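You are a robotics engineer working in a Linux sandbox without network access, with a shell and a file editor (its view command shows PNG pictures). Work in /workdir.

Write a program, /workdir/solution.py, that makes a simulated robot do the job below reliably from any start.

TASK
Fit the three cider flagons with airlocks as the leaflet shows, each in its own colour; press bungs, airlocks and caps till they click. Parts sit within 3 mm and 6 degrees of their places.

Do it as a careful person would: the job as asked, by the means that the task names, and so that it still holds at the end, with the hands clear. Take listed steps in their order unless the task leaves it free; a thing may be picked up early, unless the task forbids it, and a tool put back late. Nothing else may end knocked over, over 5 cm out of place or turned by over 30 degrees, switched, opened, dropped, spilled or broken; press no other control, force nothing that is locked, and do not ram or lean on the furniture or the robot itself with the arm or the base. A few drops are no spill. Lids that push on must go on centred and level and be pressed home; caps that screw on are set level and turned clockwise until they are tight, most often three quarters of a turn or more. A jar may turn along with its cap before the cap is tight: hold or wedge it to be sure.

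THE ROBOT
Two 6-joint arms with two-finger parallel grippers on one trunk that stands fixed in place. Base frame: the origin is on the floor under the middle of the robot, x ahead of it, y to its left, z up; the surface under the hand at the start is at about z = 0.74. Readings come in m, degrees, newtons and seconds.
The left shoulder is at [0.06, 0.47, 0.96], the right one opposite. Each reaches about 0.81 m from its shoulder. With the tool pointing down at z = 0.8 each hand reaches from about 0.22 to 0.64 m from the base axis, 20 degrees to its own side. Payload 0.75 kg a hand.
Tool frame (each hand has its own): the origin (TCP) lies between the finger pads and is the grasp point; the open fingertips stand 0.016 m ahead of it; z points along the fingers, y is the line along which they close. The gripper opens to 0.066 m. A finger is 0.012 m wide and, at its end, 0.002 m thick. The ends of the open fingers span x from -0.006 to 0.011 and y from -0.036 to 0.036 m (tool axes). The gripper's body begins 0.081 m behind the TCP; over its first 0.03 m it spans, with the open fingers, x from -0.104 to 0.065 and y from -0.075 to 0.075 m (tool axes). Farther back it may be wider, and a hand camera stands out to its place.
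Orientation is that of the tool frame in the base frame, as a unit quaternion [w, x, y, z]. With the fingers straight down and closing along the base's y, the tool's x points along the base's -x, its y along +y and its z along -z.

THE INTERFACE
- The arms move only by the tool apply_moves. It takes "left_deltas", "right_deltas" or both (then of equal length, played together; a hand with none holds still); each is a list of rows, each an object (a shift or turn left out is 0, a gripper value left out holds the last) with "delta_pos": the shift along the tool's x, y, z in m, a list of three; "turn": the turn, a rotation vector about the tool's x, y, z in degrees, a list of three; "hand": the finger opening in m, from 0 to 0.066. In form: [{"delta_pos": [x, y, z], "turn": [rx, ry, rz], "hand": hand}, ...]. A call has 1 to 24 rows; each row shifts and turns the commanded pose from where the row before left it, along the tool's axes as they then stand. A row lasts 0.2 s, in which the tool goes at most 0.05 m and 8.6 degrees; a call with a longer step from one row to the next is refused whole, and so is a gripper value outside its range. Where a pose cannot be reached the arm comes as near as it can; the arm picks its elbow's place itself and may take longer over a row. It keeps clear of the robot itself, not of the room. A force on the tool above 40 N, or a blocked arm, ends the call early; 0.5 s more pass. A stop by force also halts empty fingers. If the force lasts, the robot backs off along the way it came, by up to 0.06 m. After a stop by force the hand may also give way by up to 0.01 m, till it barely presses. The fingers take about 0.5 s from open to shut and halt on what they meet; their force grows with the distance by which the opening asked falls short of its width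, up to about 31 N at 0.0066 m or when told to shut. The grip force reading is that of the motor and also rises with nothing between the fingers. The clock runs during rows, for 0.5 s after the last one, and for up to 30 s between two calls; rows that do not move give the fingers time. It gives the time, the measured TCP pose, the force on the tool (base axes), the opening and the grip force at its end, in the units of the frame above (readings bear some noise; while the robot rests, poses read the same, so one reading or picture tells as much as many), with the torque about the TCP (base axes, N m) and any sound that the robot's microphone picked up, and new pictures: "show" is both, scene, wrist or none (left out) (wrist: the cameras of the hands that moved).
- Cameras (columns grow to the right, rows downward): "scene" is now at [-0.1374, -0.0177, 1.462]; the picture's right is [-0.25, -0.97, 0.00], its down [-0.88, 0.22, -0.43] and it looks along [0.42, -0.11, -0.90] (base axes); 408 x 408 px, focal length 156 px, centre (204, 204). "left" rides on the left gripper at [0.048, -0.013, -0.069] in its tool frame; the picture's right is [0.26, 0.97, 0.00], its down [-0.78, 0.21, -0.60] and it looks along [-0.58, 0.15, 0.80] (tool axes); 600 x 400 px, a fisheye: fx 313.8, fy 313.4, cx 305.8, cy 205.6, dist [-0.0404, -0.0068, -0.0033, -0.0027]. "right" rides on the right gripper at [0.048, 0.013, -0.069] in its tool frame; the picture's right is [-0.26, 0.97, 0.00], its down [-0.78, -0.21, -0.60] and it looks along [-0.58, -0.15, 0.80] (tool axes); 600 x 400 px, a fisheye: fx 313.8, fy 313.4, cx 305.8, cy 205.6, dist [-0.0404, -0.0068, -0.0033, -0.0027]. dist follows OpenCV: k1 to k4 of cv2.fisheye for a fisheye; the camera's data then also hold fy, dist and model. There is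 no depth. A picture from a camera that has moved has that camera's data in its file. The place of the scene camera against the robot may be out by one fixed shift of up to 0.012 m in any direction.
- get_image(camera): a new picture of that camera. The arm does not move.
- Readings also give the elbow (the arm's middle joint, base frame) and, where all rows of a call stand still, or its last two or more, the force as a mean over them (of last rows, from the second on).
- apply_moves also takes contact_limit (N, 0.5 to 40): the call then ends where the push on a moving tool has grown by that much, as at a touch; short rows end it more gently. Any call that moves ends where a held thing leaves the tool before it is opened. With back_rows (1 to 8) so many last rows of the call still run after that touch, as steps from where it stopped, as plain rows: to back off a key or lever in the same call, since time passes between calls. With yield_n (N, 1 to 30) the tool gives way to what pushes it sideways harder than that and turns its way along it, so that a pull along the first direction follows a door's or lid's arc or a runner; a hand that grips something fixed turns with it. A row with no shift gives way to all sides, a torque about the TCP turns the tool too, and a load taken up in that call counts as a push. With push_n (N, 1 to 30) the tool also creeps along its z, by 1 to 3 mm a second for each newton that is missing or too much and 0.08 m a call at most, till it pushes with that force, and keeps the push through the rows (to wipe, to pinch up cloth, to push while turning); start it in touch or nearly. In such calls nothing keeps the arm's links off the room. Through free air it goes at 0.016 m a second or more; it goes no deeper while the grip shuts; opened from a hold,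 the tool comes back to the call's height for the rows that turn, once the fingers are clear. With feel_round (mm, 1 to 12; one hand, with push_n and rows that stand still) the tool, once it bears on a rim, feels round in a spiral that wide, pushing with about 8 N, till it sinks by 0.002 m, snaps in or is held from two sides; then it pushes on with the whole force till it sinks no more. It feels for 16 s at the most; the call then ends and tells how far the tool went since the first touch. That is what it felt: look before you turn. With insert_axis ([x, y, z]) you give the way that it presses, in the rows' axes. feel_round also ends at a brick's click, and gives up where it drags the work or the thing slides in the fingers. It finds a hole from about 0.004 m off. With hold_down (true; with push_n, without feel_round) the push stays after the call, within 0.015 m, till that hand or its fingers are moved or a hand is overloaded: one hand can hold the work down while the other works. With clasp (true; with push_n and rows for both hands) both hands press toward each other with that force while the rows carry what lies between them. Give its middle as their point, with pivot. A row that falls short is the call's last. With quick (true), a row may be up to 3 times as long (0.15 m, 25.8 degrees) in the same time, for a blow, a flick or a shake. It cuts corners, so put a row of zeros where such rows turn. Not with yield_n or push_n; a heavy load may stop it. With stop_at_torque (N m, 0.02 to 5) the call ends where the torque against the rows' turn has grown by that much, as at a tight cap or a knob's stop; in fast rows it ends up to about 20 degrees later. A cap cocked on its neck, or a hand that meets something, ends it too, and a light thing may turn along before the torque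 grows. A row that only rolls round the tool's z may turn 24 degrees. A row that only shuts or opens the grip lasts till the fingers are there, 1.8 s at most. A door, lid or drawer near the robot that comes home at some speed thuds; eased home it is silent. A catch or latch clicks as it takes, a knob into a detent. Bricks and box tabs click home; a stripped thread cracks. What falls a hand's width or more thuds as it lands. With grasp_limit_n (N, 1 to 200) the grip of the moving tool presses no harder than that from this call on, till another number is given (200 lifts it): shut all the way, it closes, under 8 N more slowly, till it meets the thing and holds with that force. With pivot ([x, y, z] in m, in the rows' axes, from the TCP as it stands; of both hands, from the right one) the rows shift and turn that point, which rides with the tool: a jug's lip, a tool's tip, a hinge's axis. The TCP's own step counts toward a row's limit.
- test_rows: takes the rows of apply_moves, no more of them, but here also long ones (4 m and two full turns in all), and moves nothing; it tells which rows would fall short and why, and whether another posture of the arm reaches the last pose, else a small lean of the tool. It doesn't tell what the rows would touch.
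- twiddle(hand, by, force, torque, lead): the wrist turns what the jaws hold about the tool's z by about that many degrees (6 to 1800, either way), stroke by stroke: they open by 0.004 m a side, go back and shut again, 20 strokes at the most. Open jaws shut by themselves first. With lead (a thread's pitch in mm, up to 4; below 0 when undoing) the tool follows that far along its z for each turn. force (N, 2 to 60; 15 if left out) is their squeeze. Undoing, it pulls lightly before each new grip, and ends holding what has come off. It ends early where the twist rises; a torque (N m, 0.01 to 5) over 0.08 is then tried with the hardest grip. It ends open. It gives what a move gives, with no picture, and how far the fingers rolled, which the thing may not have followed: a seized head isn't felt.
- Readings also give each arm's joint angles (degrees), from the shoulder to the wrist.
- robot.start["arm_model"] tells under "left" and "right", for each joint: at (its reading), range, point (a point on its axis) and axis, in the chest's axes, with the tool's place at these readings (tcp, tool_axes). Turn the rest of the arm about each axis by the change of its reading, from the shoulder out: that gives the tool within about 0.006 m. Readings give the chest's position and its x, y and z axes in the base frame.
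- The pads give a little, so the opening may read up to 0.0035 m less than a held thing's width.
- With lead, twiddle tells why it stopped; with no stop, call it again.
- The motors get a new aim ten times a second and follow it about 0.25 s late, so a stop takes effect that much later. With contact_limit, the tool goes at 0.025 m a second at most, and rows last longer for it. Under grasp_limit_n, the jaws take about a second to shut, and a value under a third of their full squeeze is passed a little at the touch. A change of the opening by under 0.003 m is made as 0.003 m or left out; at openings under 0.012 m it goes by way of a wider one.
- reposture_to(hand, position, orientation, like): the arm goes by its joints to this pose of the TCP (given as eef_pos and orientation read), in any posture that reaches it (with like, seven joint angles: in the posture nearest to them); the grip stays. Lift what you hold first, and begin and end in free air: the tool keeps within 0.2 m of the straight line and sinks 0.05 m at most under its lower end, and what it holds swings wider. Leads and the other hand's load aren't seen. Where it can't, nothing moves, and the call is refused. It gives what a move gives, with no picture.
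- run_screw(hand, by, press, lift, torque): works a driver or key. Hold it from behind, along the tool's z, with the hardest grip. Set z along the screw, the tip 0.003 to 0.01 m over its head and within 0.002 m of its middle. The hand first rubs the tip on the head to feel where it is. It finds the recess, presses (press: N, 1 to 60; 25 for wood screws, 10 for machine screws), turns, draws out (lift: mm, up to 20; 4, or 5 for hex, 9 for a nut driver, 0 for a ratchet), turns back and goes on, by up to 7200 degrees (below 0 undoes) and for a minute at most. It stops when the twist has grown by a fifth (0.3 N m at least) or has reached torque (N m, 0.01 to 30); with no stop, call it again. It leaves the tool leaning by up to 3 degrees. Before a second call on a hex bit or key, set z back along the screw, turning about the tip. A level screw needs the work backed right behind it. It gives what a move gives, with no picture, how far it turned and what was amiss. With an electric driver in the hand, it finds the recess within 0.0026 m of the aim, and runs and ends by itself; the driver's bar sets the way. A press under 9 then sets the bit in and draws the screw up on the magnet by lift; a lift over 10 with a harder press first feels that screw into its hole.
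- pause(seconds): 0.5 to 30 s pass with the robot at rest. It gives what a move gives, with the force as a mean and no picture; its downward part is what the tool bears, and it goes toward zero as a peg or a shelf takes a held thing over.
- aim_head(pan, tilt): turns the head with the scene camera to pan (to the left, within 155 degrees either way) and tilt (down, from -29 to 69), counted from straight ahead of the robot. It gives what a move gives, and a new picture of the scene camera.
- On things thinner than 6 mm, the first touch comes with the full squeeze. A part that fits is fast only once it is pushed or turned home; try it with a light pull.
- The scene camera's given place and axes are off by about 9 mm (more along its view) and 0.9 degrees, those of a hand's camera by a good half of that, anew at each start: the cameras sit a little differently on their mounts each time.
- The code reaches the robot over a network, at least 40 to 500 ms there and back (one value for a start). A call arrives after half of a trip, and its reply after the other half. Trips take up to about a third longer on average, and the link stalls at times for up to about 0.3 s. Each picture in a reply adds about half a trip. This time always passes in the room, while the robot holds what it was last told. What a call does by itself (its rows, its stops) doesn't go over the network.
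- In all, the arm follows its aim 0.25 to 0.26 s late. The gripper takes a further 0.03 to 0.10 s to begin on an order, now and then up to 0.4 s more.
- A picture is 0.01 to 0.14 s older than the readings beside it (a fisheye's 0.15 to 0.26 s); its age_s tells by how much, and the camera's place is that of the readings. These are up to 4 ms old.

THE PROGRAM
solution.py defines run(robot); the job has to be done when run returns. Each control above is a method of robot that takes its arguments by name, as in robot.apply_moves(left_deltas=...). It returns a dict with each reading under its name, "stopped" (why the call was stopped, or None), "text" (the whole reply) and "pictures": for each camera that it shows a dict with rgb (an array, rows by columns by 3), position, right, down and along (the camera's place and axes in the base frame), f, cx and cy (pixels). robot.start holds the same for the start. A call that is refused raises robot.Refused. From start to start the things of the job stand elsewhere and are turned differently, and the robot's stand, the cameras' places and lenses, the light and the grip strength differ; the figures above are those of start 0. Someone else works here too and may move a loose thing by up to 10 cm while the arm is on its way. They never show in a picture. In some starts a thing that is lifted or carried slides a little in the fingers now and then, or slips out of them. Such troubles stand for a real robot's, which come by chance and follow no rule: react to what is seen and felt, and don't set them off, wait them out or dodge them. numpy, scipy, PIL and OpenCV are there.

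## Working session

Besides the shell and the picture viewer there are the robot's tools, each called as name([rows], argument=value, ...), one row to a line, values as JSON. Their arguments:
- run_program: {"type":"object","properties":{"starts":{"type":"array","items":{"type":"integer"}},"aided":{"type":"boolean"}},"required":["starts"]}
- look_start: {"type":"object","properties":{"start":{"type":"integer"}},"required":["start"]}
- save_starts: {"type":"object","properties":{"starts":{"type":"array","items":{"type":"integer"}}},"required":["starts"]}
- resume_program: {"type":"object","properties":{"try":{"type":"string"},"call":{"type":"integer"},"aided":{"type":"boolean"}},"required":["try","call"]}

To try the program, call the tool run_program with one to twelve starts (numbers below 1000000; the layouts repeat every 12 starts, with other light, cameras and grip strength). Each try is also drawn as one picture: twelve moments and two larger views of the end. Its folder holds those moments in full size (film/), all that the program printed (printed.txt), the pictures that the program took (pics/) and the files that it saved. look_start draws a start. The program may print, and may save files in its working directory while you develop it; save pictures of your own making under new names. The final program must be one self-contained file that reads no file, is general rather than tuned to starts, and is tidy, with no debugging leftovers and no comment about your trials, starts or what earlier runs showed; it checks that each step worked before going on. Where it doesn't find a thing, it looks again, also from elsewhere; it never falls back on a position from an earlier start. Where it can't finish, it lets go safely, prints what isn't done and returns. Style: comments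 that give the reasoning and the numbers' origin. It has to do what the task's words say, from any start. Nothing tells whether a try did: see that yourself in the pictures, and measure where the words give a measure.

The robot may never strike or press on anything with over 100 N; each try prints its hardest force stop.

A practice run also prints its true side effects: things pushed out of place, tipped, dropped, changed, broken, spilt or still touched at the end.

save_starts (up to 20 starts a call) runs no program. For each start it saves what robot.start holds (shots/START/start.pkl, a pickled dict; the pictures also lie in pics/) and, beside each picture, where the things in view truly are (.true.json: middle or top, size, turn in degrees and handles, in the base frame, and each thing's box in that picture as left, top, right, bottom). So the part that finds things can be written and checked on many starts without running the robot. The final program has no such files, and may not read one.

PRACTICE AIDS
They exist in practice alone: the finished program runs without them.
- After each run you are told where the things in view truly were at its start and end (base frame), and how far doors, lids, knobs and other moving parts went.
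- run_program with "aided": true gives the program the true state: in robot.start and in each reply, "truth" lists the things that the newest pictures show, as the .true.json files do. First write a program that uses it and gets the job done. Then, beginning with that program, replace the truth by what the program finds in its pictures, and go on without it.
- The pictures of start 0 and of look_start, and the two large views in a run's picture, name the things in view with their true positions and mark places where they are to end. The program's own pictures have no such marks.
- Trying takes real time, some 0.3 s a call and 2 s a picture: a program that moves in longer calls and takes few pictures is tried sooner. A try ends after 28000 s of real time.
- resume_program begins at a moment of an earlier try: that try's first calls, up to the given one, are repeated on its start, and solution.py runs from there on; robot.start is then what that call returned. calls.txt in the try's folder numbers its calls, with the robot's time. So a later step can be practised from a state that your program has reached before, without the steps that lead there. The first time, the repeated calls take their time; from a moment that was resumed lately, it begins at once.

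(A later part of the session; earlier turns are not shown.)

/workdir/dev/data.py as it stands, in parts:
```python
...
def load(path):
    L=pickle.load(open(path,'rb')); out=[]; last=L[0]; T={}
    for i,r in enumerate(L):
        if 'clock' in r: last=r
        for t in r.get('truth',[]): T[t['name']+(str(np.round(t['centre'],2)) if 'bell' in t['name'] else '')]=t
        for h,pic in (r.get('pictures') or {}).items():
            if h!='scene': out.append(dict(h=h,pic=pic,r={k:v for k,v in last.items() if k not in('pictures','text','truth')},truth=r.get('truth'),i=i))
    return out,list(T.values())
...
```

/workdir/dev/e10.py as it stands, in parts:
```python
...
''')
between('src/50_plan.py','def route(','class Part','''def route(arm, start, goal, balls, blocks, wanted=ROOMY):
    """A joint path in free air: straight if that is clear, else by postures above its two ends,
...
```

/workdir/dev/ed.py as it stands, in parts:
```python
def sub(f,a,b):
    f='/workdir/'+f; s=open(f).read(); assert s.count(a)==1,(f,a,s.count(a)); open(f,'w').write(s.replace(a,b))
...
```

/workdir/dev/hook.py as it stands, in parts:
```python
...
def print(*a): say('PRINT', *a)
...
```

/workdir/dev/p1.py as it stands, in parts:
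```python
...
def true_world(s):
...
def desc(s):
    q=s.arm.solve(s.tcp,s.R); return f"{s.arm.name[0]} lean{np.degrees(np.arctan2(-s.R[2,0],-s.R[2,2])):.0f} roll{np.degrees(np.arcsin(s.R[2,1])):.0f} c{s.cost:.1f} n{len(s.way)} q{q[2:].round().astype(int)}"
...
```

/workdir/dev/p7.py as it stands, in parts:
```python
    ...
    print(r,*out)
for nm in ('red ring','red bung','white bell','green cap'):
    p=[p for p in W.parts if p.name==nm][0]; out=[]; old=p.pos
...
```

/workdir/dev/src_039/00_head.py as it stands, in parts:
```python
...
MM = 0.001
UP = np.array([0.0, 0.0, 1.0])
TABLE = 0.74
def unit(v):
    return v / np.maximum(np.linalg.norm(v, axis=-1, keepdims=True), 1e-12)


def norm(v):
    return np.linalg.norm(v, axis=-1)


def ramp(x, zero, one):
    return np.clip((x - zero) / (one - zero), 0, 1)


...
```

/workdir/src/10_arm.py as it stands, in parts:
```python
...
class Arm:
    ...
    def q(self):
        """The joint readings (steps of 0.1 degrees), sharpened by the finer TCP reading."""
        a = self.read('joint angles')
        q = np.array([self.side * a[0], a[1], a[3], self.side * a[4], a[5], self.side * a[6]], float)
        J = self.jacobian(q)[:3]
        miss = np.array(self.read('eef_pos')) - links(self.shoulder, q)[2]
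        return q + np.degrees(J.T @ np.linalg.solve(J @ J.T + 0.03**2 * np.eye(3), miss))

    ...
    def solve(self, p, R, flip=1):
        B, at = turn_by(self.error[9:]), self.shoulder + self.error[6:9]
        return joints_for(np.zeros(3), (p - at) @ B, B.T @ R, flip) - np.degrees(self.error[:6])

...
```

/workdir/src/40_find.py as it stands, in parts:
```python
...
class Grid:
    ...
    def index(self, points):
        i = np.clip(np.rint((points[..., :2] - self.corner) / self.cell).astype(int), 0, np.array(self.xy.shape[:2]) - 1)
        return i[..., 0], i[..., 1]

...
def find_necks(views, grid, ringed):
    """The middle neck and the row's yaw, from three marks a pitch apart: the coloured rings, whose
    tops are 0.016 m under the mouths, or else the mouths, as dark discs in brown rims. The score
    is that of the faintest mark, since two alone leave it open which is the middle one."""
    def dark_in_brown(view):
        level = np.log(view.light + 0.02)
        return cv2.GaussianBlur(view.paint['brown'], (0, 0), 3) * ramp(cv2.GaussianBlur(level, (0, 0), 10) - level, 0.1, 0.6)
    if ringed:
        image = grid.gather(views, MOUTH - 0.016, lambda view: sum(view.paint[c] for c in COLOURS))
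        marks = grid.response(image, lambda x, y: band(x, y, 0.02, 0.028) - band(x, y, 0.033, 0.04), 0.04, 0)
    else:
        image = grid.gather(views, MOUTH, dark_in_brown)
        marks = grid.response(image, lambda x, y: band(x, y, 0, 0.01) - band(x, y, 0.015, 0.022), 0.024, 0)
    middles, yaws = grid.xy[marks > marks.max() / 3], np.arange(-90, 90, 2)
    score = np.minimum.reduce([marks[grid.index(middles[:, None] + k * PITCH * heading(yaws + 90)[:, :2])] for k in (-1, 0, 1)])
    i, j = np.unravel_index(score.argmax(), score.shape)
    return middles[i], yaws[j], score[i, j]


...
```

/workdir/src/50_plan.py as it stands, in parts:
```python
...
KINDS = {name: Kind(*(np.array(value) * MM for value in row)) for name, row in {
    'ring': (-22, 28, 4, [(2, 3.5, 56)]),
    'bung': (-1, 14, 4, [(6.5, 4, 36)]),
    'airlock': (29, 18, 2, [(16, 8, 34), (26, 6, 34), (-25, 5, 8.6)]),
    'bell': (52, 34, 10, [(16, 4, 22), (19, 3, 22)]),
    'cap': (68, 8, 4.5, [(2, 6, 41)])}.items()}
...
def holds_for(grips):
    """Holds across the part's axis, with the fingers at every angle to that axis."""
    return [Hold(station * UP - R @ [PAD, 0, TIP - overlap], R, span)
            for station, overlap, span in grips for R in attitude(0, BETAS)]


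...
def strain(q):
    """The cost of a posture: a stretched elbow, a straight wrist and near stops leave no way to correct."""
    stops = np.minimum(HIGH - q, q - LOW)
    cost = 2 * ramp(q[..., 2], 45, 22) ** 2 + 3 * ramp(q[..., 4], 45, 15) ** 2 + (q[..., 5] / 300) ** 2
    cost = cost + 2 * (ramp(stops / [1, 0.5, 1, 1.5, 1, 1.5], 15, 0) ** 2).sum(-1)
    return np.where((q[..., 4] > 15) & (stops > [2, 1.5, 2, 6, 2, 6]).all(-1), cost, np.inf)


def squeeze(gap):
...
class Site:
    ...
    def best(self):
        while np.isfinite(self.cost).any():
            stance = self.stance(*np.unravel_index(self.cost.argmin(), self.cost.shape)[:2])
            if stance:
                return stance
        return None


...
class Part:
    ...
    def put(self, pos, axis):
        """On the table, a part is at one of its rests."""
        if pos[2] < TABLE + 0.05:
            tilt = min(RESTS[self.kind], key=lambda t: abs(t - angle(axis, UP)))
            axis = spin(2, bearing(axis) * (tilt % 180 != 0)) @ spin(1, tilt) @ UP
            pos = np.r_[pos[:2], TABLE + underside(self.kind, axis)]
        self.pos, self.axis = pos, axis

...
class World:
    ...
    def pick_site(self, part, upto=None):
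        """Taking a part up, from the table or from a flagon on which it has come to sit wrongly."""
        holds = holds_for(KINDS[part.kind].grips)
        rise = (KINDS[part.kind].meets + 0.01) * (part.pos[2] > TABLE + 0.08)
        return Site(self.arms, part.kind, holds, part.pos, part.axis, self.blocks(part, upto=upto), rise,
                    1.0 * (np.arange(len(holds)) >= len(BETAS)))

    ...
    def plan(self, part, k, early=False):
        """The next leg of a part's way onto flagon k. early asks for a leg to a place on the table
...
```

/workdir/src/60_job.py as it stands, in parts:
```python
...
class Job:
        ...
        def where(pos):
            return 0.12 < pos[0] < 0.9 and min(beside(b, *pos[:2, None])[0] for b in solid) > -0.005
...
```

View /workdir/runs/041_start57/film.png

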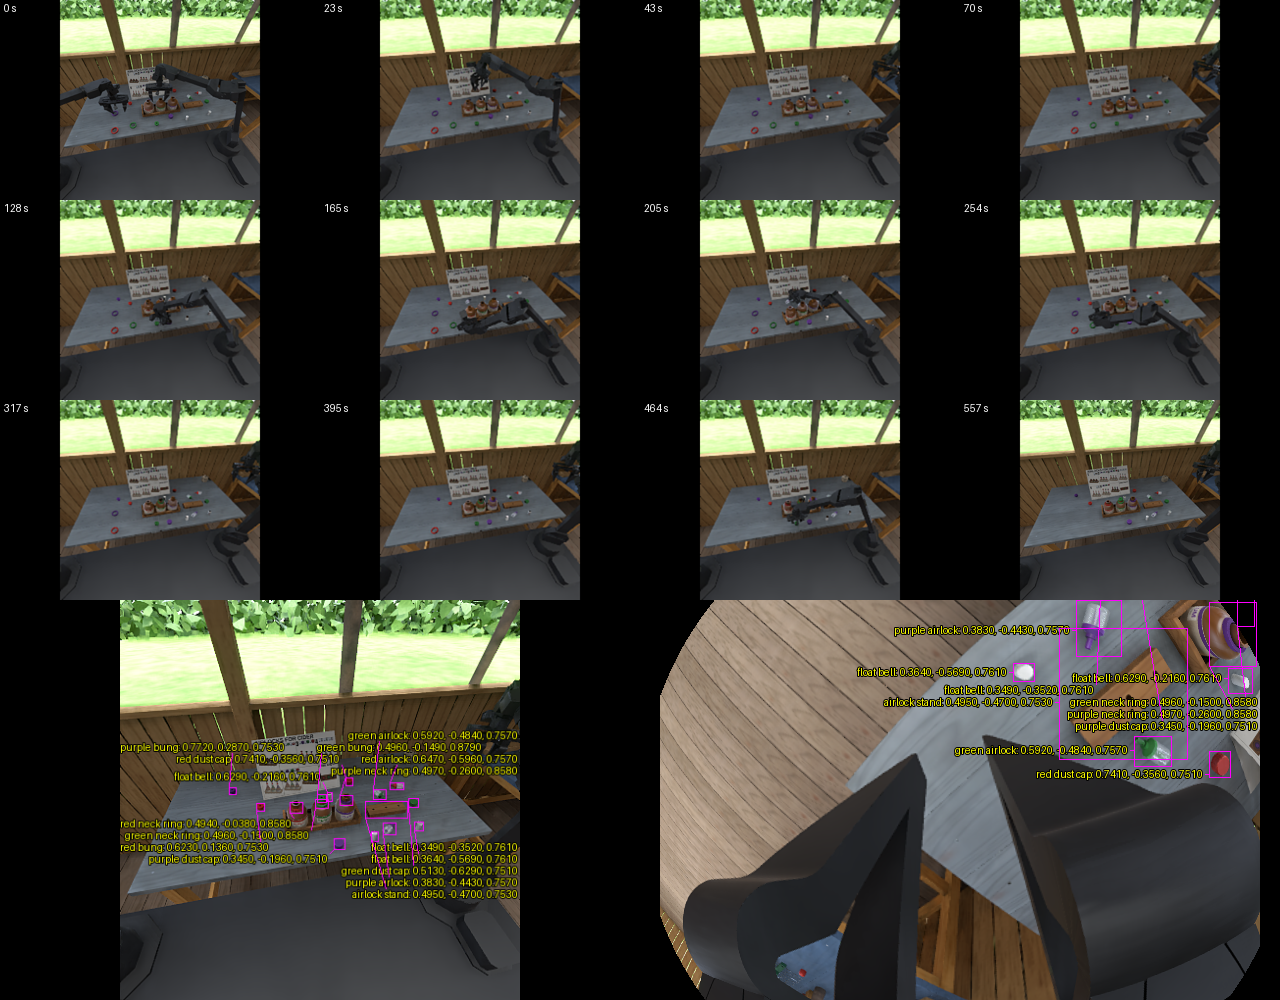

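```bash
cd /workdir; python - <<'E'
import pickle,glob
f=sorted(glob.glob('shots/*/start.pkl'))[0]
s=pickle.load(open(f,'rb'))
for j in s['arm_model']['left']['joints'] if 'joints' in s['arm_model']['left'] else s['arm_model']['left']: print(j)
print(s['arm_model']['left'].keys() if hasattr(s['arm_model']['left'],'keys') else '')
E
cat dev/x9.py | head -60; ls runs | grep start9
```

```text
at
range
point
axis
slides
tcp
tool_axes
dict_keys(['at', 'range', 'point', 'axis', 'slides', 'tcp', 'tool_axes'])
def run(robot):
    L,a,b=setup(robot)
    try:
        a.reposture(a.q+np.array([0,-5,0,0,0,0]))
        R=attitude(0,25); p=np.array([.365,-.469,.785])-R@[.0025,0,.012]; piv=np.array([.4,-.125,0])
        a.grip(.03); a.follow([a.solve(p-.2*R[:,2],R)]); goto(a,p-.06*R[:,2],R,2); truth(a,'flagon carrier'); goto(a,p,R,2,'at',.01); truth(a,'flagon carrier')
        a.grip(0); rep(a,'shut'); truth(a,'flagon carrier')
        for dx in(5,10,14,18,22,26,32,40,50,60,70,55,40,30,20,10,0,-10,-20):
            Z=spin(2,np.degrees(dx/345)); g=piv+Z@(p-piv)
            r=a.follow([a.solve(g,Z@R)],.01); rep(a,'dx%d'%dx,g,Z@R); truth(a,'flagon carrier')
            t=[t for t in L.log[-1]['truth'] if t['name']=='flagon carrier']
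            if r['stopped'] or (t and t[0]['tilt']>12): break
        P,Q=a.pose(); goto(a,P,Q); a.grip(.03); truth(a,'flagon carrier'); goto(a,P-.12*Q[:,2],Q)
    finally: pickle.dump(L.log,open('log.pkl','wb'))
008_start9
024_start9
025_start9
026_start9
028_start9
030_start9
```

```bash
cd /workdir; python - <<'E'
import pickle,glob
f=sorted(glob.glob('shots/*/start.pkl'))[0]
s=pickle.load(open(f,'rb'))
print(s['arm_model']['left'])
E
grep -n "69\|HIGH" -r dev/*.py | head -20; ls runs | awk -F_ '{print $1}' | uniq | tr '\n' ' '; for d in runs/*start9; do echo $d; head -c 1500 $d/printed.txt; done
```

```text
{'at': [64.08, 38.25, 0.0, 42.88, -0.03, 99.71, 63.93], 'range': [[-175.0, 175.0], [-104.0, 70.0], [0.0, 0.0], [2.0, 178.0], [-175.0, 175.0], [-105.0, 126.0], [-175.0, 175.0]], 'point': [[0.06, 0.47, -0.048], [0.06, 0.47, 0.0], [0.06, 0.47, 0.0], [0.1616, 0.2609, 0.1987], [0.248, 0.0831, 0.2295], [0.2912, -0.0057, 0.245], [0.2906, -0.0043, 0.1402]], 'axis': [[0.0, 0.0, -1.0], [0.8994, 0.4371, 0.0], [0.0, 0.0, 0.0], [0.8994, 0.4371, 0.0], [-0.4319, 0.8887, -0.1542], [0.8994, 0.4372, 0.0005], [0.006, -0.0134, 0.9999]], 'slides': [False, False, False, False, False, False, False], 'tcp': [0.2901, -0.003, 0.0452], 'tool_axes': [[-1.0, 0.0018, 0.0052], [0.0019, 0.9999, 0.0134], [-0.0052, 0.0134, -0.9999]]}
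dev/p3.py:3:lib.HIGH[1]=float(sys.argv[1])
dev/p3.py:9:            q=a.solve(tcp,RR); ok=(q>LOW).all(-1)&(q<lib.HIGH).all(-1)&(q[...,4]>8)&(RR[...,2,2]<.3)
dev/p7.py:5:for r in (.66,.69,.71,.725,.74,.76):
dev/p7.py:13:    for r in (.69,.71,.725,.74,.76,.78):
dev/x9.py:5:        R=attitude(0,25); p=np.array([.365,-.469,.785])-R@[.0025,0,.012]; piv=np.array([.4,-.125,0])
002 003 004 005 006 007 008 009 010 011 012 013 014 015 016 017 018 019 020 021 022 023 024 025 026 027 028 029 030 031 032 033 034 035 036 037 038 039 040 041 runs/008_start9
[-20.   2.  77.   0. 111.  -0.] t 6.2 q-cmd [ 0.2   2.08  0.25  0.1  -0.14  0.1 ] dp [  5.2  -0.5 -13.2] [3.85, -0.59, -3.0] [0.01, -0.24, -0.02] 
[ 15.   2.  77.  -0. 111.  -0.] t 9.1 q-cmd [-0.2   2.08 -0.35  0.1   0.26  0.1 ] dp [  5.2   0.7 -10.2] [10.25, 2.5, 3.09] [0.01, -0.25, 0.0] 
[ 53.   8.  69.   4. 112.  21.] t 15.7 q-cmd [-0.4   0.12  0.8   0.1  -0.17 -0.23] dp [ 1.1 -2.  -4.6] [-6.89, -8.38, -7.02] [0.08, -0.16, -0.03] 
[45. 23. 55.  0. 92.  0.] t 18.4 q-cmd [0.1  0.46 0.41 0.   0.63 0.2 ] dp [-2.1 -1.4 -6.7] [-9.87, -10.01, -6.37] [-0.2, 0.23, 0.0] 
[15. 23. 55. -0. 92.  0.] t 22.0 q-cmd [ 0.3   0.36  0.51 -0.1   0.23  0.1 ] dp [-2.1  1.7 -5.7] [-10.79, -2.91, -4.31] [-0.02, 0.21, -0.02] 
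[-15.  23.  55.  -0.  92.   0.] t 25.5 q-cmd [-0.    0.16  0.91  0.   -0.17 -0.  ] dp [-1.7  0.6 -6.2] [-10.34, 2.57, -4.04] [0.04, 0.11, -0.04] 
[15. 12. 67. -0. 91.  0.] t 29.1 q-cmd [ 0.1   1.92  0.34 -0.2   0.05  0.2 ] dp [  2.8   0.7 -17. ] [14.04, 3.2, 5.45] [0.03, 0.19, 0.05] 
[26. 19. 75. -0. 77.  0.] t 31.3 q-cmd [-0.11  0.31  0.04 -0.1   0.25 -0.  ] dp [-0.3 -2.  -3. ] [1.79, 0.56, 4.45] [-0.04, 0.3, -0.01] 
[26. 13. 99.  0. 44.  0.] t 34.1 q-cmd [-0.01  2.18  0.24 -0.    0.18 -0.  ] dp [ -2.3  -1.7 -20. ] [11.45, 5.09, -0.67] [-0.19, 0.26, 0.02] 
[ 35.   9. 112. -53.  30.  75.] t 38.4 q-cmd [-0.04  2.    0.16  0.19  0.07 -0.17] dp [ -1.7  -1.8 -17.9] [9.13, 6.26, -1.84] [-0.14, 0.1, -0.27] 
[26. 11. 96.  0. 47. 55.] t 42.0 q-cmd [ 0.09  0.14  1.1  -0.   -0.34  0.  ]runs/024_start9
runs/025_start9
runs/026_start9
runs/028_start9
runs/030_start9
```

```bash
cd /workdir/dev; cat ed.py; cat > e11.py <<'E'
from ed import *
sub('50_plan.py','''    cost = cost + 2 * (ramp(stops / [1, 0.5, 1, 1.5, 1, 1.5], 15, 0) ** 2).sum(-1)
    return np.where((q[..., 4] > 15) & (stops > [2, 1.5, 2, 6, 2, 6]).all(-1), cost, np.inf)''',
'''    cost = cost + 2 * (ramp(stops / [1, 0.5, 1, 1.5, 1, 1.5], 15, 0) ** 2).sum(-1)
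    # The shoulder's stop bounds the reach on the table, by 4 mm a degree: its last bit is dear, but allowed.
    cost = cost + 3 * ramp(stops[..., 1], 1.5, 0)
    return np.where((q[..., 4] > 13) & (stops > [2, 0.3, 2, 6, 2, 6]).all(-1), cost, np.inf)''')
sub('50_plan.py','''        holds = holds_for(KINDS[part.kind].grips)
        rise =''','''        # From 0.735 m off a shoulder, the fingertips have to make do with less of the part.
        far = min(norm((part.pos - arm.shoulder)[:2]) for arm in self.arms) - 0.735
        holds = holds_for(KINDS[part.kind].grips - [0, np.clip(far, 0, 7 * MM), 0])
        rise =''')
E
python e11.py; cat > f1.py <<'E'
from p1 import *
W=true_world(9)
for p in W.parts:
    if p.kind=='ring' and p.colour!='red': p.flagon=['purple','green','red'].index(p.colour)
a=W.arms[1]
for name in ('purple bung','red ring','red cap','white bell'):
  p=[p for p in W.parts if p.name==name][0]; old=p.pos
  for r in (.72,.73,.737,.742,.747,.752,.757,.762):
    d=unit(np.array([.776,.297])-a.shoulder[:2]); p.put(np.r_[a.shoulder[:2]+r*d,TABLE],UP)
    S=W.pick_site(p); n=np.isfinite(S.cost).sum(); m=S.cost.min(); s=S.best(); L=s and W.plan(p,0)
    print(name,r,n,round(m,1),s and desc(s), s and a.solve(s.tcp,s.R)[1], L and (L.site.pos,L.cost))
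  p.pos=old
E
python f1.py
```

```text
def sub(f,a,b):
    f='/workdir/'+f; s=open(f).read(); assert s.count(a)==1,(f,a,s.count(a)); open(f,'w').write(s.replace(a,b))
def between(f,a,b,new):
    f='/workdir/'+f; s=open(f).read(); assert s.count(a)==1,(a,s.count(a)); i=s.index(a); j=s.index(b,i) if b else len(s); open(f,'w').write(s[:i]+new+s[j:])
purple bung 0.72 22 1.8 l lean40 roll0 c1.8 n7 q[41 -2 32  3] 67.41755035183046 (array([0.31, 0.  , 0.75]), np.float64(5.987256562319214))
purple bung 0.73 10 2.6 l lean45 roll0 c2.6 n7 q[43 -3 24  4] 67.60590786488042 (array([0.31, 0.  , 0.75]), np.float64(6.864560862846554))
purple bung 0.737 4 3.9 l lean50 roll0 c3.9 n7 q[ 45  20  18 -24] 67.87989390238225 (array([0.31, 0.  , 0.75]), np.float64(8.215874989658094))
purple bung 0.742 0 inf None None None
purple bung 0.747 0 inf None None None
purple bung 0.752 0 inf None None None
purple bung 0.757 0 inf None None None
purple bung 0.762 0 inf None None None
red ring 0.72 0 inf None None None
red ring 0.73 0 inf None None None
red ring 0.737 0 inf None None None
red ring 0.742 0 inf None None None
red ring 0.747 0 inf None None None
red ring 0.752 0 inf None None None
red ring 0.757 0 inf None None None
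red ring 0.762 0 inf None None None
red cap 0.72 6 8.5 l lean50 roll0 c8.5 n7 q[ 50 -47  22  58] 66.47328721425912 (array([0.31, 0.  , 0.75]), np.float64(12.72965531819805))
red cap 0.73 0 inf None None None
red cap 0.737 0 inf None None None
red cap 0.742 0 inf None None None
red cap 0.747 0 inf None None None
red cap 0.752 0 inf None None None
red cap 0.757 0 inf None None None
red cap 0.762 0 inf None None None
white bell 0.72 116 0.9 l lean40 roll0 c0.9 n7 q[42 -2 33  3] 65.36612190150943 (array([0.37, 0.  , 0.76]), np.float64(5.0398508085458245))
white bell 0.73 75 1.6 l lean45 roll0 c1.6 n7 q[ 42 -17  28  23] 66.17483426536637 (array([0.37, 0.  , 0.76]), np.float64(5.7511471105687555))
white bell 0.737 50 2.3 l lean45 roll0 c2.3 n7 q[39 -3 28  4] 67.9176685522354 (array([0.37, 0.  , 0.76]), np.float64(6.457078493922107))
white bell 0.742 30 2.9 l lean50 roll0 c2.9 n7 q[ 42 -23  22  29] 67.62527961455434 (array([0.37, 0.  , 0.76]), np.float64(7.020449631008775))
white bell 0.747 15 4.2 l lean50 roll0 c4.2 n7 q[41 -4 21  5] 67.80472998453301 (array([0.37, 0.  , 0.76]), np.float64(8.334024715694401))
white bell 0.752 0 inf None None None
white bell 0.757 0 inf None None None
white bell 0.762 0 inf None None NoneTraceback (most recent call last):
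  File "/workdir/dev/e11.py", line 2, in <module>
    sub('50_plan.py','''    cost = cost + 2 * (ramp(stops / [1, 0.5, 1, 1.5, 1, 1.5], 15, 0) ** 2).sum(-1)
    ~~~^^^^^^^^^^^^^^^^^^^^^^^^^^^^^^^^^^^^^^^^^^^^^^^^^^^^^^^^^^^^^^^^^^^^^^^^^^^^^^^^^^^^^^^^^^^^^^^^^^^
        return np.where((q[..., 4] > 15) & (stops > [2, 1.5, 2, 6, 2, 6]).all(-1), cost, np.inf)''',
        ^^^^^^^^^^^^^^^^^^^^^^^^^^^^^^^^^^^^^^^^^^^^^^^^^^^^^^^^^^^^^^^^^^^^^^^^^^^^^^^^^^^^^^^^^^^^
    ...<2 lines>...
        cost = cost + 3 * ramp(stops[..., 1], 1.5, 0)
        ^^^^^^^^^^^^^^^^^^^^^^^^^^^^^^^^^^^^^^^^^^^^^
        return np.where((q[..., 4] > 13) & (stops > [2, 0.3, 2, 6, 2, 6]).all(-1), cost, np.inf)''')
        ^^^^^^^^^^^^^^^^^^^^^^^^^^^^^^^^^^^^^^^^^^^^^^^^^^^^^^^^^^^^^^^^^^^^^^^^^^^^^^^^^^^^^^^^^^^^
  File "/workdir/dev/ed.py", line 2, in sub
    f='/workdir/'+f; s=open(f).read(); assert s.count(a)==1,(f,a,s.count(a)); open(f,'w').write(s.replace(a,b))
                       ~~~~^^^
FileNotFoundError: [Errno 2] No such file or directory: '/workdir/50_plan.py'
```

```bash
cd /workdir/dev; sed -i "s#sub('50_plan.py'#sub('src/50_plan.py'#" e11.py; python e11.py; sed -i 's/for r in (.72,/for r in (.68,.70,.71,.72,/' f1.py; python f1.py; cat ../src/20_shapes.py
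```

```text
purple bung 0.68 106 0.1 l lean30 roll0 c0.1 n7 q[47 -8 41 15] 62.49263205387827 (array([0.31, 0.  , 0.75]), np.float64(4.302282066491873))
purple bung 0.7 61 0.5 l lean35 roll0 c0.5 n7 q[45 -2 36  3] 64.41128684243546 (array([0.31, 0.  , 0.75]), np.float64(4.762839794749631))
purple bung 0.71 46 1.0 l lean40 roll0 c1.0 n7 q[ 45  20  32 -30] 65.60132251202795 (array([0.31, 0.  , 0.75]), np.float64(5.279261617603869))
purple bung 0.72 30 1.8 l lean40 roll0 c1.8 n7 q[41 -2 32  3] 67.41755035183046 (array([0.31, 0.  , 0.75]), np.float64(5.987256562319214))
purple bung 0.73 14 2.6 l lean45 roll0 c2.6 n7 q[43 -3 24  4] 67.60590786488042 (array([0.31, 0.  , 0.75]), np.float64(6.864560862846554))
purple bung 0.737 8 3.5 l lean50 roll0 c3.5 n7 q[ 46 -27  19  33] 67.6601165398132 (array([0.31, 0.  , 0.75]), np.float64(7.7369581888150885))
purple bung 0.742 9 3.3 l lean50 roll0 c3.3 n7 q[ 45 -27  20  33] 67.62328875605978 (array([0.31, 0.  , 0.75]), np.float64(7.49057402054121))
purple bung 0.747 6 4.9 l lean50 roll0 c4.9 n7 q[43 -4 18  5] 68.40838118301417 (array([0.31, 0.  , 0.75]), np.float64(9.035379551703866))
purple bung 0.752 1 7.7 l lean55 roll0 c7.7 n7 q[ 45 -40  15  46] 69.13694367443082 (array([0.31, 0.  , 0.75]), np.float64(11.884202229878287))
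purple bung 0.757 0 inf None None None
purple bung 0.762 0 inf None None None
red ring 0.68 28 3.1 l lean40 roll0 c3.1 n7 q[ 51 -39  39  64] 63.83603269516422 (array([0.32, 0.  , 0.75]), np.float64(9.724485774746743))
red ring 0.7 8 7.4 l lean50 roll0 c7.4 n7 q[ 50 -58  36  80] 66.96813618118071 (array([0.32, 0.  , 0.75]), np.float64(14.590900651927427))
red ring 0.71 4 9.8 l lean50 roll0 c9.8 n7 q[ 51 -56  28  73] 66.33994054378911 (array([0.32, 0.  , 0.75]), np.float64(16.94208913003576))
red ring 0.72 2 12.3 l lean50 roll0 c12.3 n7 q[ 45 -51  30  68] 69.13980811445968 (array([0.32, 0.  , 0.75]), np.float64(19.4698813706276))
red ring 0.73 1 15.6 l lean50 roll0 c15.6 n7 q[ 46  40  21 -49] 68.56131170733644 (array([0.32, 0.  , 0.75]), np.float64(22.777502286153332))
red ring 0.737 1 15.0 l lean50 roll0 c15.0 n7 q[ 46  21  17 -25] 68.63503140856612 (array([0.32, 0.  , 0.75]), np.float64(19.7445470781149))
red ring 0.742 3 11.1 l lean50 roll0 c11.1 n7 q[ 45  21  17 -25] 68.56137307033353 (array([0.32, 0.  , 0.75]), np.float64(15.393878439035069))
red ring 0.747 0 inf None None None
red ring 0.752 0 inf None None None
red ring 0.757 0 inf None None None
red ring 0.762 0 inf None None None
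red cap 0.68 49 1.0 l lean50 roll0 c1.0 n7 q[ 52 -60  42  88] 65.5202915639895 (array([0.31, 0.  , 0.75]), np.float64(5.290693723921073))
red cap 0.7 25 3.8 l lean50 roll0 c3.8 n7 q[ 49 -57  36  79] 66.84407114161284 (array([0.31, 0.  , 0.75]), np.float64(8.10025573286587))
red cap 0.71 17 4.7 l lean50 roll0 c4.7 n7 q[ 50 -54  29  71] 66.25232369173794 (array([0.31, 0.  , 0.75]), np.float64(8.984448983014945))
red cap 0.72 11 6.5 l lean50 roll0 c6.5 n7 q[ 44 -50  30  66] 69.11818488041652 (array([0.31, 0.  , 0.75]), np.float64(10.798708807639358))
red cap 0.73 3 10.6 l lean50 roll0 c10.6 n7 q[ 45  38  22 -48] 68.57841248297223 (array([0.31, 0.  , 0.75]), np.float64(14.834916621071796))
red cap 0.737 4 10.6 l lean50 roll0 c10.6 n7 q[ 45  20  18 -24] 68.68275026522643 (array([0.31, 0.  , 0.75]), np.float64(14.85910673744459))
red cap 0.742 4 8.2 l lean50 roll0 c8.2 n7 q[ 44  20  18 -24] 68.62501446916777 (array([0.31, 0.  , 0.75]), np.float64(12.44909945234096))
red cap 0.747 1 14.0 l lean55 roll0 c14.0 n7 q[ 47 -44  14  50] 69.11497920995859 (array([0.31, 0.  , 0.75]), np.float64(19.760347370506434))
red cap 0.752 0 inf None None None
red cap 0.757 0 inf None None None
red cap 0.762 0 inf None None None
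white bell 0.68 324 0.0 l lean30 roll0 c0.0 n7 q[ 46  11  45 -22] 61.26470252142212 (array([0.37, 0.  , 0.76]), np.float64(4.080924317774331))
white bell 0.7 222 0.2 l lean35 roll0 c0.2 n7 q[ 44 -10  39  17] 63.03896170182672 (array([0.37, 0.  , 0.76]), np.float64(4.272460802866853))
white bell 0.71 174 0.5 l lean40 roll0 c0.5 n7 q[ 44 -22  36  34] 64.24840206804929 (array([0.37, 0.  , 0.76]), np.float64(4.601405784687449))
white bell 0.72 133 0.9 l lean40 roll0 c0.9 n7 q[42 -2 33  3] 65.36612190150943 (array([0.37, 0.  , 0.76]), np.float64(5.0398508085458245))
white bell 0.73 90 1.6 l lean45 roll0 c1.6 n7 q[ 42 -17  28  23] 66.17483426536637 (array([0.37, 0.  , 0.76]), np.float64(5.7511471105687555))
white bell 0.737 74 2.0 l lean45 roll0 c2.0 n7 q[40 -3 28  4] 67.2170452774618 (array([0.37, 0.  , 0.76]), np.float64(6.1823949819131165))
white bell 0.742 74 2.1 l lean45 roll0 c2.1 n7 q[39 -3 29  4] 67.36707860781516 (array([0.37, 0.  , 0.76]), np.float64(6.183873338105679))
white bell 0.747 51 2.6 l lean50 roll0 c2.6 n7 q[ 43 -23  23  29] 66.98568737402613 (array([0.37, 0.  , 0.76]), np.float64(6.731984505871395))
white bell 0.752 34 3.2 l lean50 roll0 c3.2 n7 q[41 -4 21  5] 67.84545233010574 (array([0.37, 0.  , 0.76]), np.float64(7.317876420476407))
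white bell 0.757 16 4.8 l lean55 roll0 c4.8 n7 q[ 44  26  15 -30] 67.83002048589056 (array([0.37, 0.  , 0.76]), np.float64(8.969804693784146))
white bell 0.762 6 6.8 l lean55 roll0 c6.8 n7 q[42 -6 15  7] 68.34272036249912 (array([0.37, 0.  , 0.76]), np.float64(10.943839419732587))


# ---------------------------------------------------------------- shapes
class Solid:
    """A body of revolution about z, from its outline: (radius, height) in mm, counter-clockwise.
    creases lists the corners that show as a line even where both of their faces are in view;
    cuts lists those where only the model ends."""

    def __init__(self, outline, creases=(), cuts=()):
        self.corners, self.creases, self.cuts = np.array(outline, float) * MM, creases, cuts
        self.ends = np.roll(self.corners, -1, 0)
        self.normals = unit((self.ends - self.corners)[:, ::-1] * [1, -1])
        self.faces = np.flatnonzero(self.corners[:, 0] + self.ends[:, 0] > 0)

    def cast(self, eye, rays):
        """How far each unit ray from the eye goes till it meets the solid, and on which face."""
        a, b = self.corners[self.faces], self.ends[self.faces]
        flat = a[:, 1] == b[:, 1]
        dz = rays[:, 2:] + 1e-12
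        dd, ed, ee = (rays[:, :2] ** 2).sum(1)[:, None], rays[:, :2] @ eye[:2, None], eye[:2] @ eye[:2]
        t = (a[:, 1] - eye[2]) / dz
        rr = ee + 2 * t * ed + t * t * dd
        far = np.where(flat & (t > 0) & ((rr - a[:, 0] ** 2) * (rr - b[:, 0] ** 2) <= 0), t, np.inf)
        slope = (b[:, 0] - a[:, 0]) / (b[:, 1] - a[:, 1] + flat)
        r = a[:, 0] + slope * (eye[2] - a[:, 1])
        A, B = dd - (slope * dz) ** 2 + 1e-15, ed - r * slope * dz
        square = B * B - A * (ee - r * r)
        for sign in (-1, 1):
            t = (sign * np.sqrt(np.abs(square)) - B) / A
            z = eye[2] + t * dz
            far = np.where(~flat & (square > 0) & (t > 0) & (t < far) & ((z - a[:, 1]) * (z - b[:, 1]) <= 0), t, far)
        return far.min(1), self.faces[far.argmin(1)]

    def outline(self, eye, step):
        """Points a step apart on the lines that the eye could see: rims, creases and the flanks'
        horizons. Gives the points, their tangents, their normals and whether they bound the body."""
        away, toward = max(norm(eye[:2]), 1e-6), np.arctan2(eye[1], eye[0])
        rows = []
        for i in np.flatnonzero(self.corners[:, 0] > 0):
            (r, z), before, after = self.corners[i], self.normals[i - 1], self.normals[i]
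            count = int(np.clip(2 * np.pi * r / step, 10, 72))
            phi = (np.arange(count) + 0.5) * 2 * np.pi / count
            one, two = (n[0] * (away * np.cos(phi) - r) + n[1] * (eye[2] - z) > 0 for n in (before, after))
            rim = (one != two) & (before[0] * after[1] > before[1] * after[0])
            keep = (rim & (i not in self.cuts)) | (one & two & (i in self.creases))
            # A top that is seen at a flat angle mirrors the light, so its paint ends short of its far rim.
            pale = np.where(one, before[1], after[1]) * (eye[2] - z < 0.55 * norm(eye - z * UP)) > 0.9
            rows.append(np.c_[phi, np.tile([r, z, 0, 0, 1, *unit(before + after)], (count, 1)), rim & ~pale][keep])
        for a, b, n in zip(self.corners, self.ends, self.normals):
            cosine = (a[0] - n[1] * (eye[2] - a[1]) / n[0]) / away if n[0] > 0 else 1
            count = int(min(norm(b - a) / step + 0.5, 20)) * (abs(cosine) < 1)
            rows += [[[sign * np.arccos(cosine), *(a + (b - a) * (k + 0.5) / count), *unit(b - a), 0, *n, 1]]
                     for sign in (-1, 1) for k in range(count)]
        phi, r, z, out, up, around, n_out, n_up, bound = np.concatenate(rows).T
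        c, s = np.cos(phi + toward), np.sin(phi + toward)
        return (np.c_[r * c, r * s, z], np.c_[out * c - around * s, out * s + around * c, up],
                np.c_[n_out * c, n_out * s, n_up], bound > 0)


# The parts about their middles, as they stand on the flagon, and the flagon about its mouth.
# All were measured in hand-camera pictures.
SOLIDS = {
    'ring': Solid([(19.5, -4.5), (21, -6), (28, -6), (28, 6), (21, 6), (19.5, 4.5)], (3, 5)),
    'bung': Solid([(4.7, -13), (10.5, -13), (12, -11.5), (12, 1), (18, 1), (18, 13), (6.2, 13), (4.7, 11.5)], (5, 7)),
    'airlock': Solid([(0, -35), (2.8, -35), (4.3, -33.5), (4.3, -17), (8, -17), (8, -11), (17, -5), (17, 1),
                      (5, 1), (5, 31), (0, 31)], (6, 7)),
    'chamber': Solid([(14.6, 1), (17, 1), (17, 35), (14.6, 35)], (2,)),
    'bell': Solid([(0, 19.5), (9.3, 19.5), (9.3, -21.5), (11, -21.5), (11, 19.5), (9, 21.5), (0, 21.5)], (4, 5)),
    'cap': Solid([(0, 9.5), (17.5, 9.5), (17.5, -11.5), (20.7, -11.5), (20.7, 9.5), (19.2, 11.5), (0, 11.5)], (5,)),
    'flagon': Solid([(0, -100), (45.3, -100), (45.3, -62), (44.5, -53), (37.8, -43), (30, -35), (18, -29),
                     (18, 0), (13.9, 0), (12.4, -1.5), (12.4, -45), (0, -45)], (7, 9), (1,))}
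COLOURS = ('red', 'green', 'purple')
MOUTH, PITCH = TABLE + 0.14, 0.11

# A piece is a solid with its paint, at a place in the axes of the rigid body that it is part of.
# One without paint only hides others.
Piece = namedtuple('Piece', 'solid paint at')


def pieces_of(kind, colour, at=np.zeros(3)):
    return [Piece(SOLIDS[kind], colour, at)] + [Piece(SOLIDS['chamber'], 'clear', at)] * (kind == 'airlock')


# A finger as cross-sections (z, x from, x to, y from, y to) in mm of the tool frame, with y counted
# outward from the pad; taken from its outline in the hand camera.
FINGER = np.array([[16, -2.5, 7.3, 0, 1.9], [-15, -14, 13.5, 3, 15.4], [-30, -20, 18, 4.5, 22],
                   [-55, -35, 24, 7, 33], [-75, -35, 15, 0, 33]]) * MM


def section(row):
    z, x0, x1, y0, y1 = row
    return [[x, y, z] for x in (x0, x1) for y in (y0, y1)]


FINGER_PLANES = [ConvexHull(section(a) + section(b)).equations for a, b in zip(FINGER, FINGER[1:])]
```

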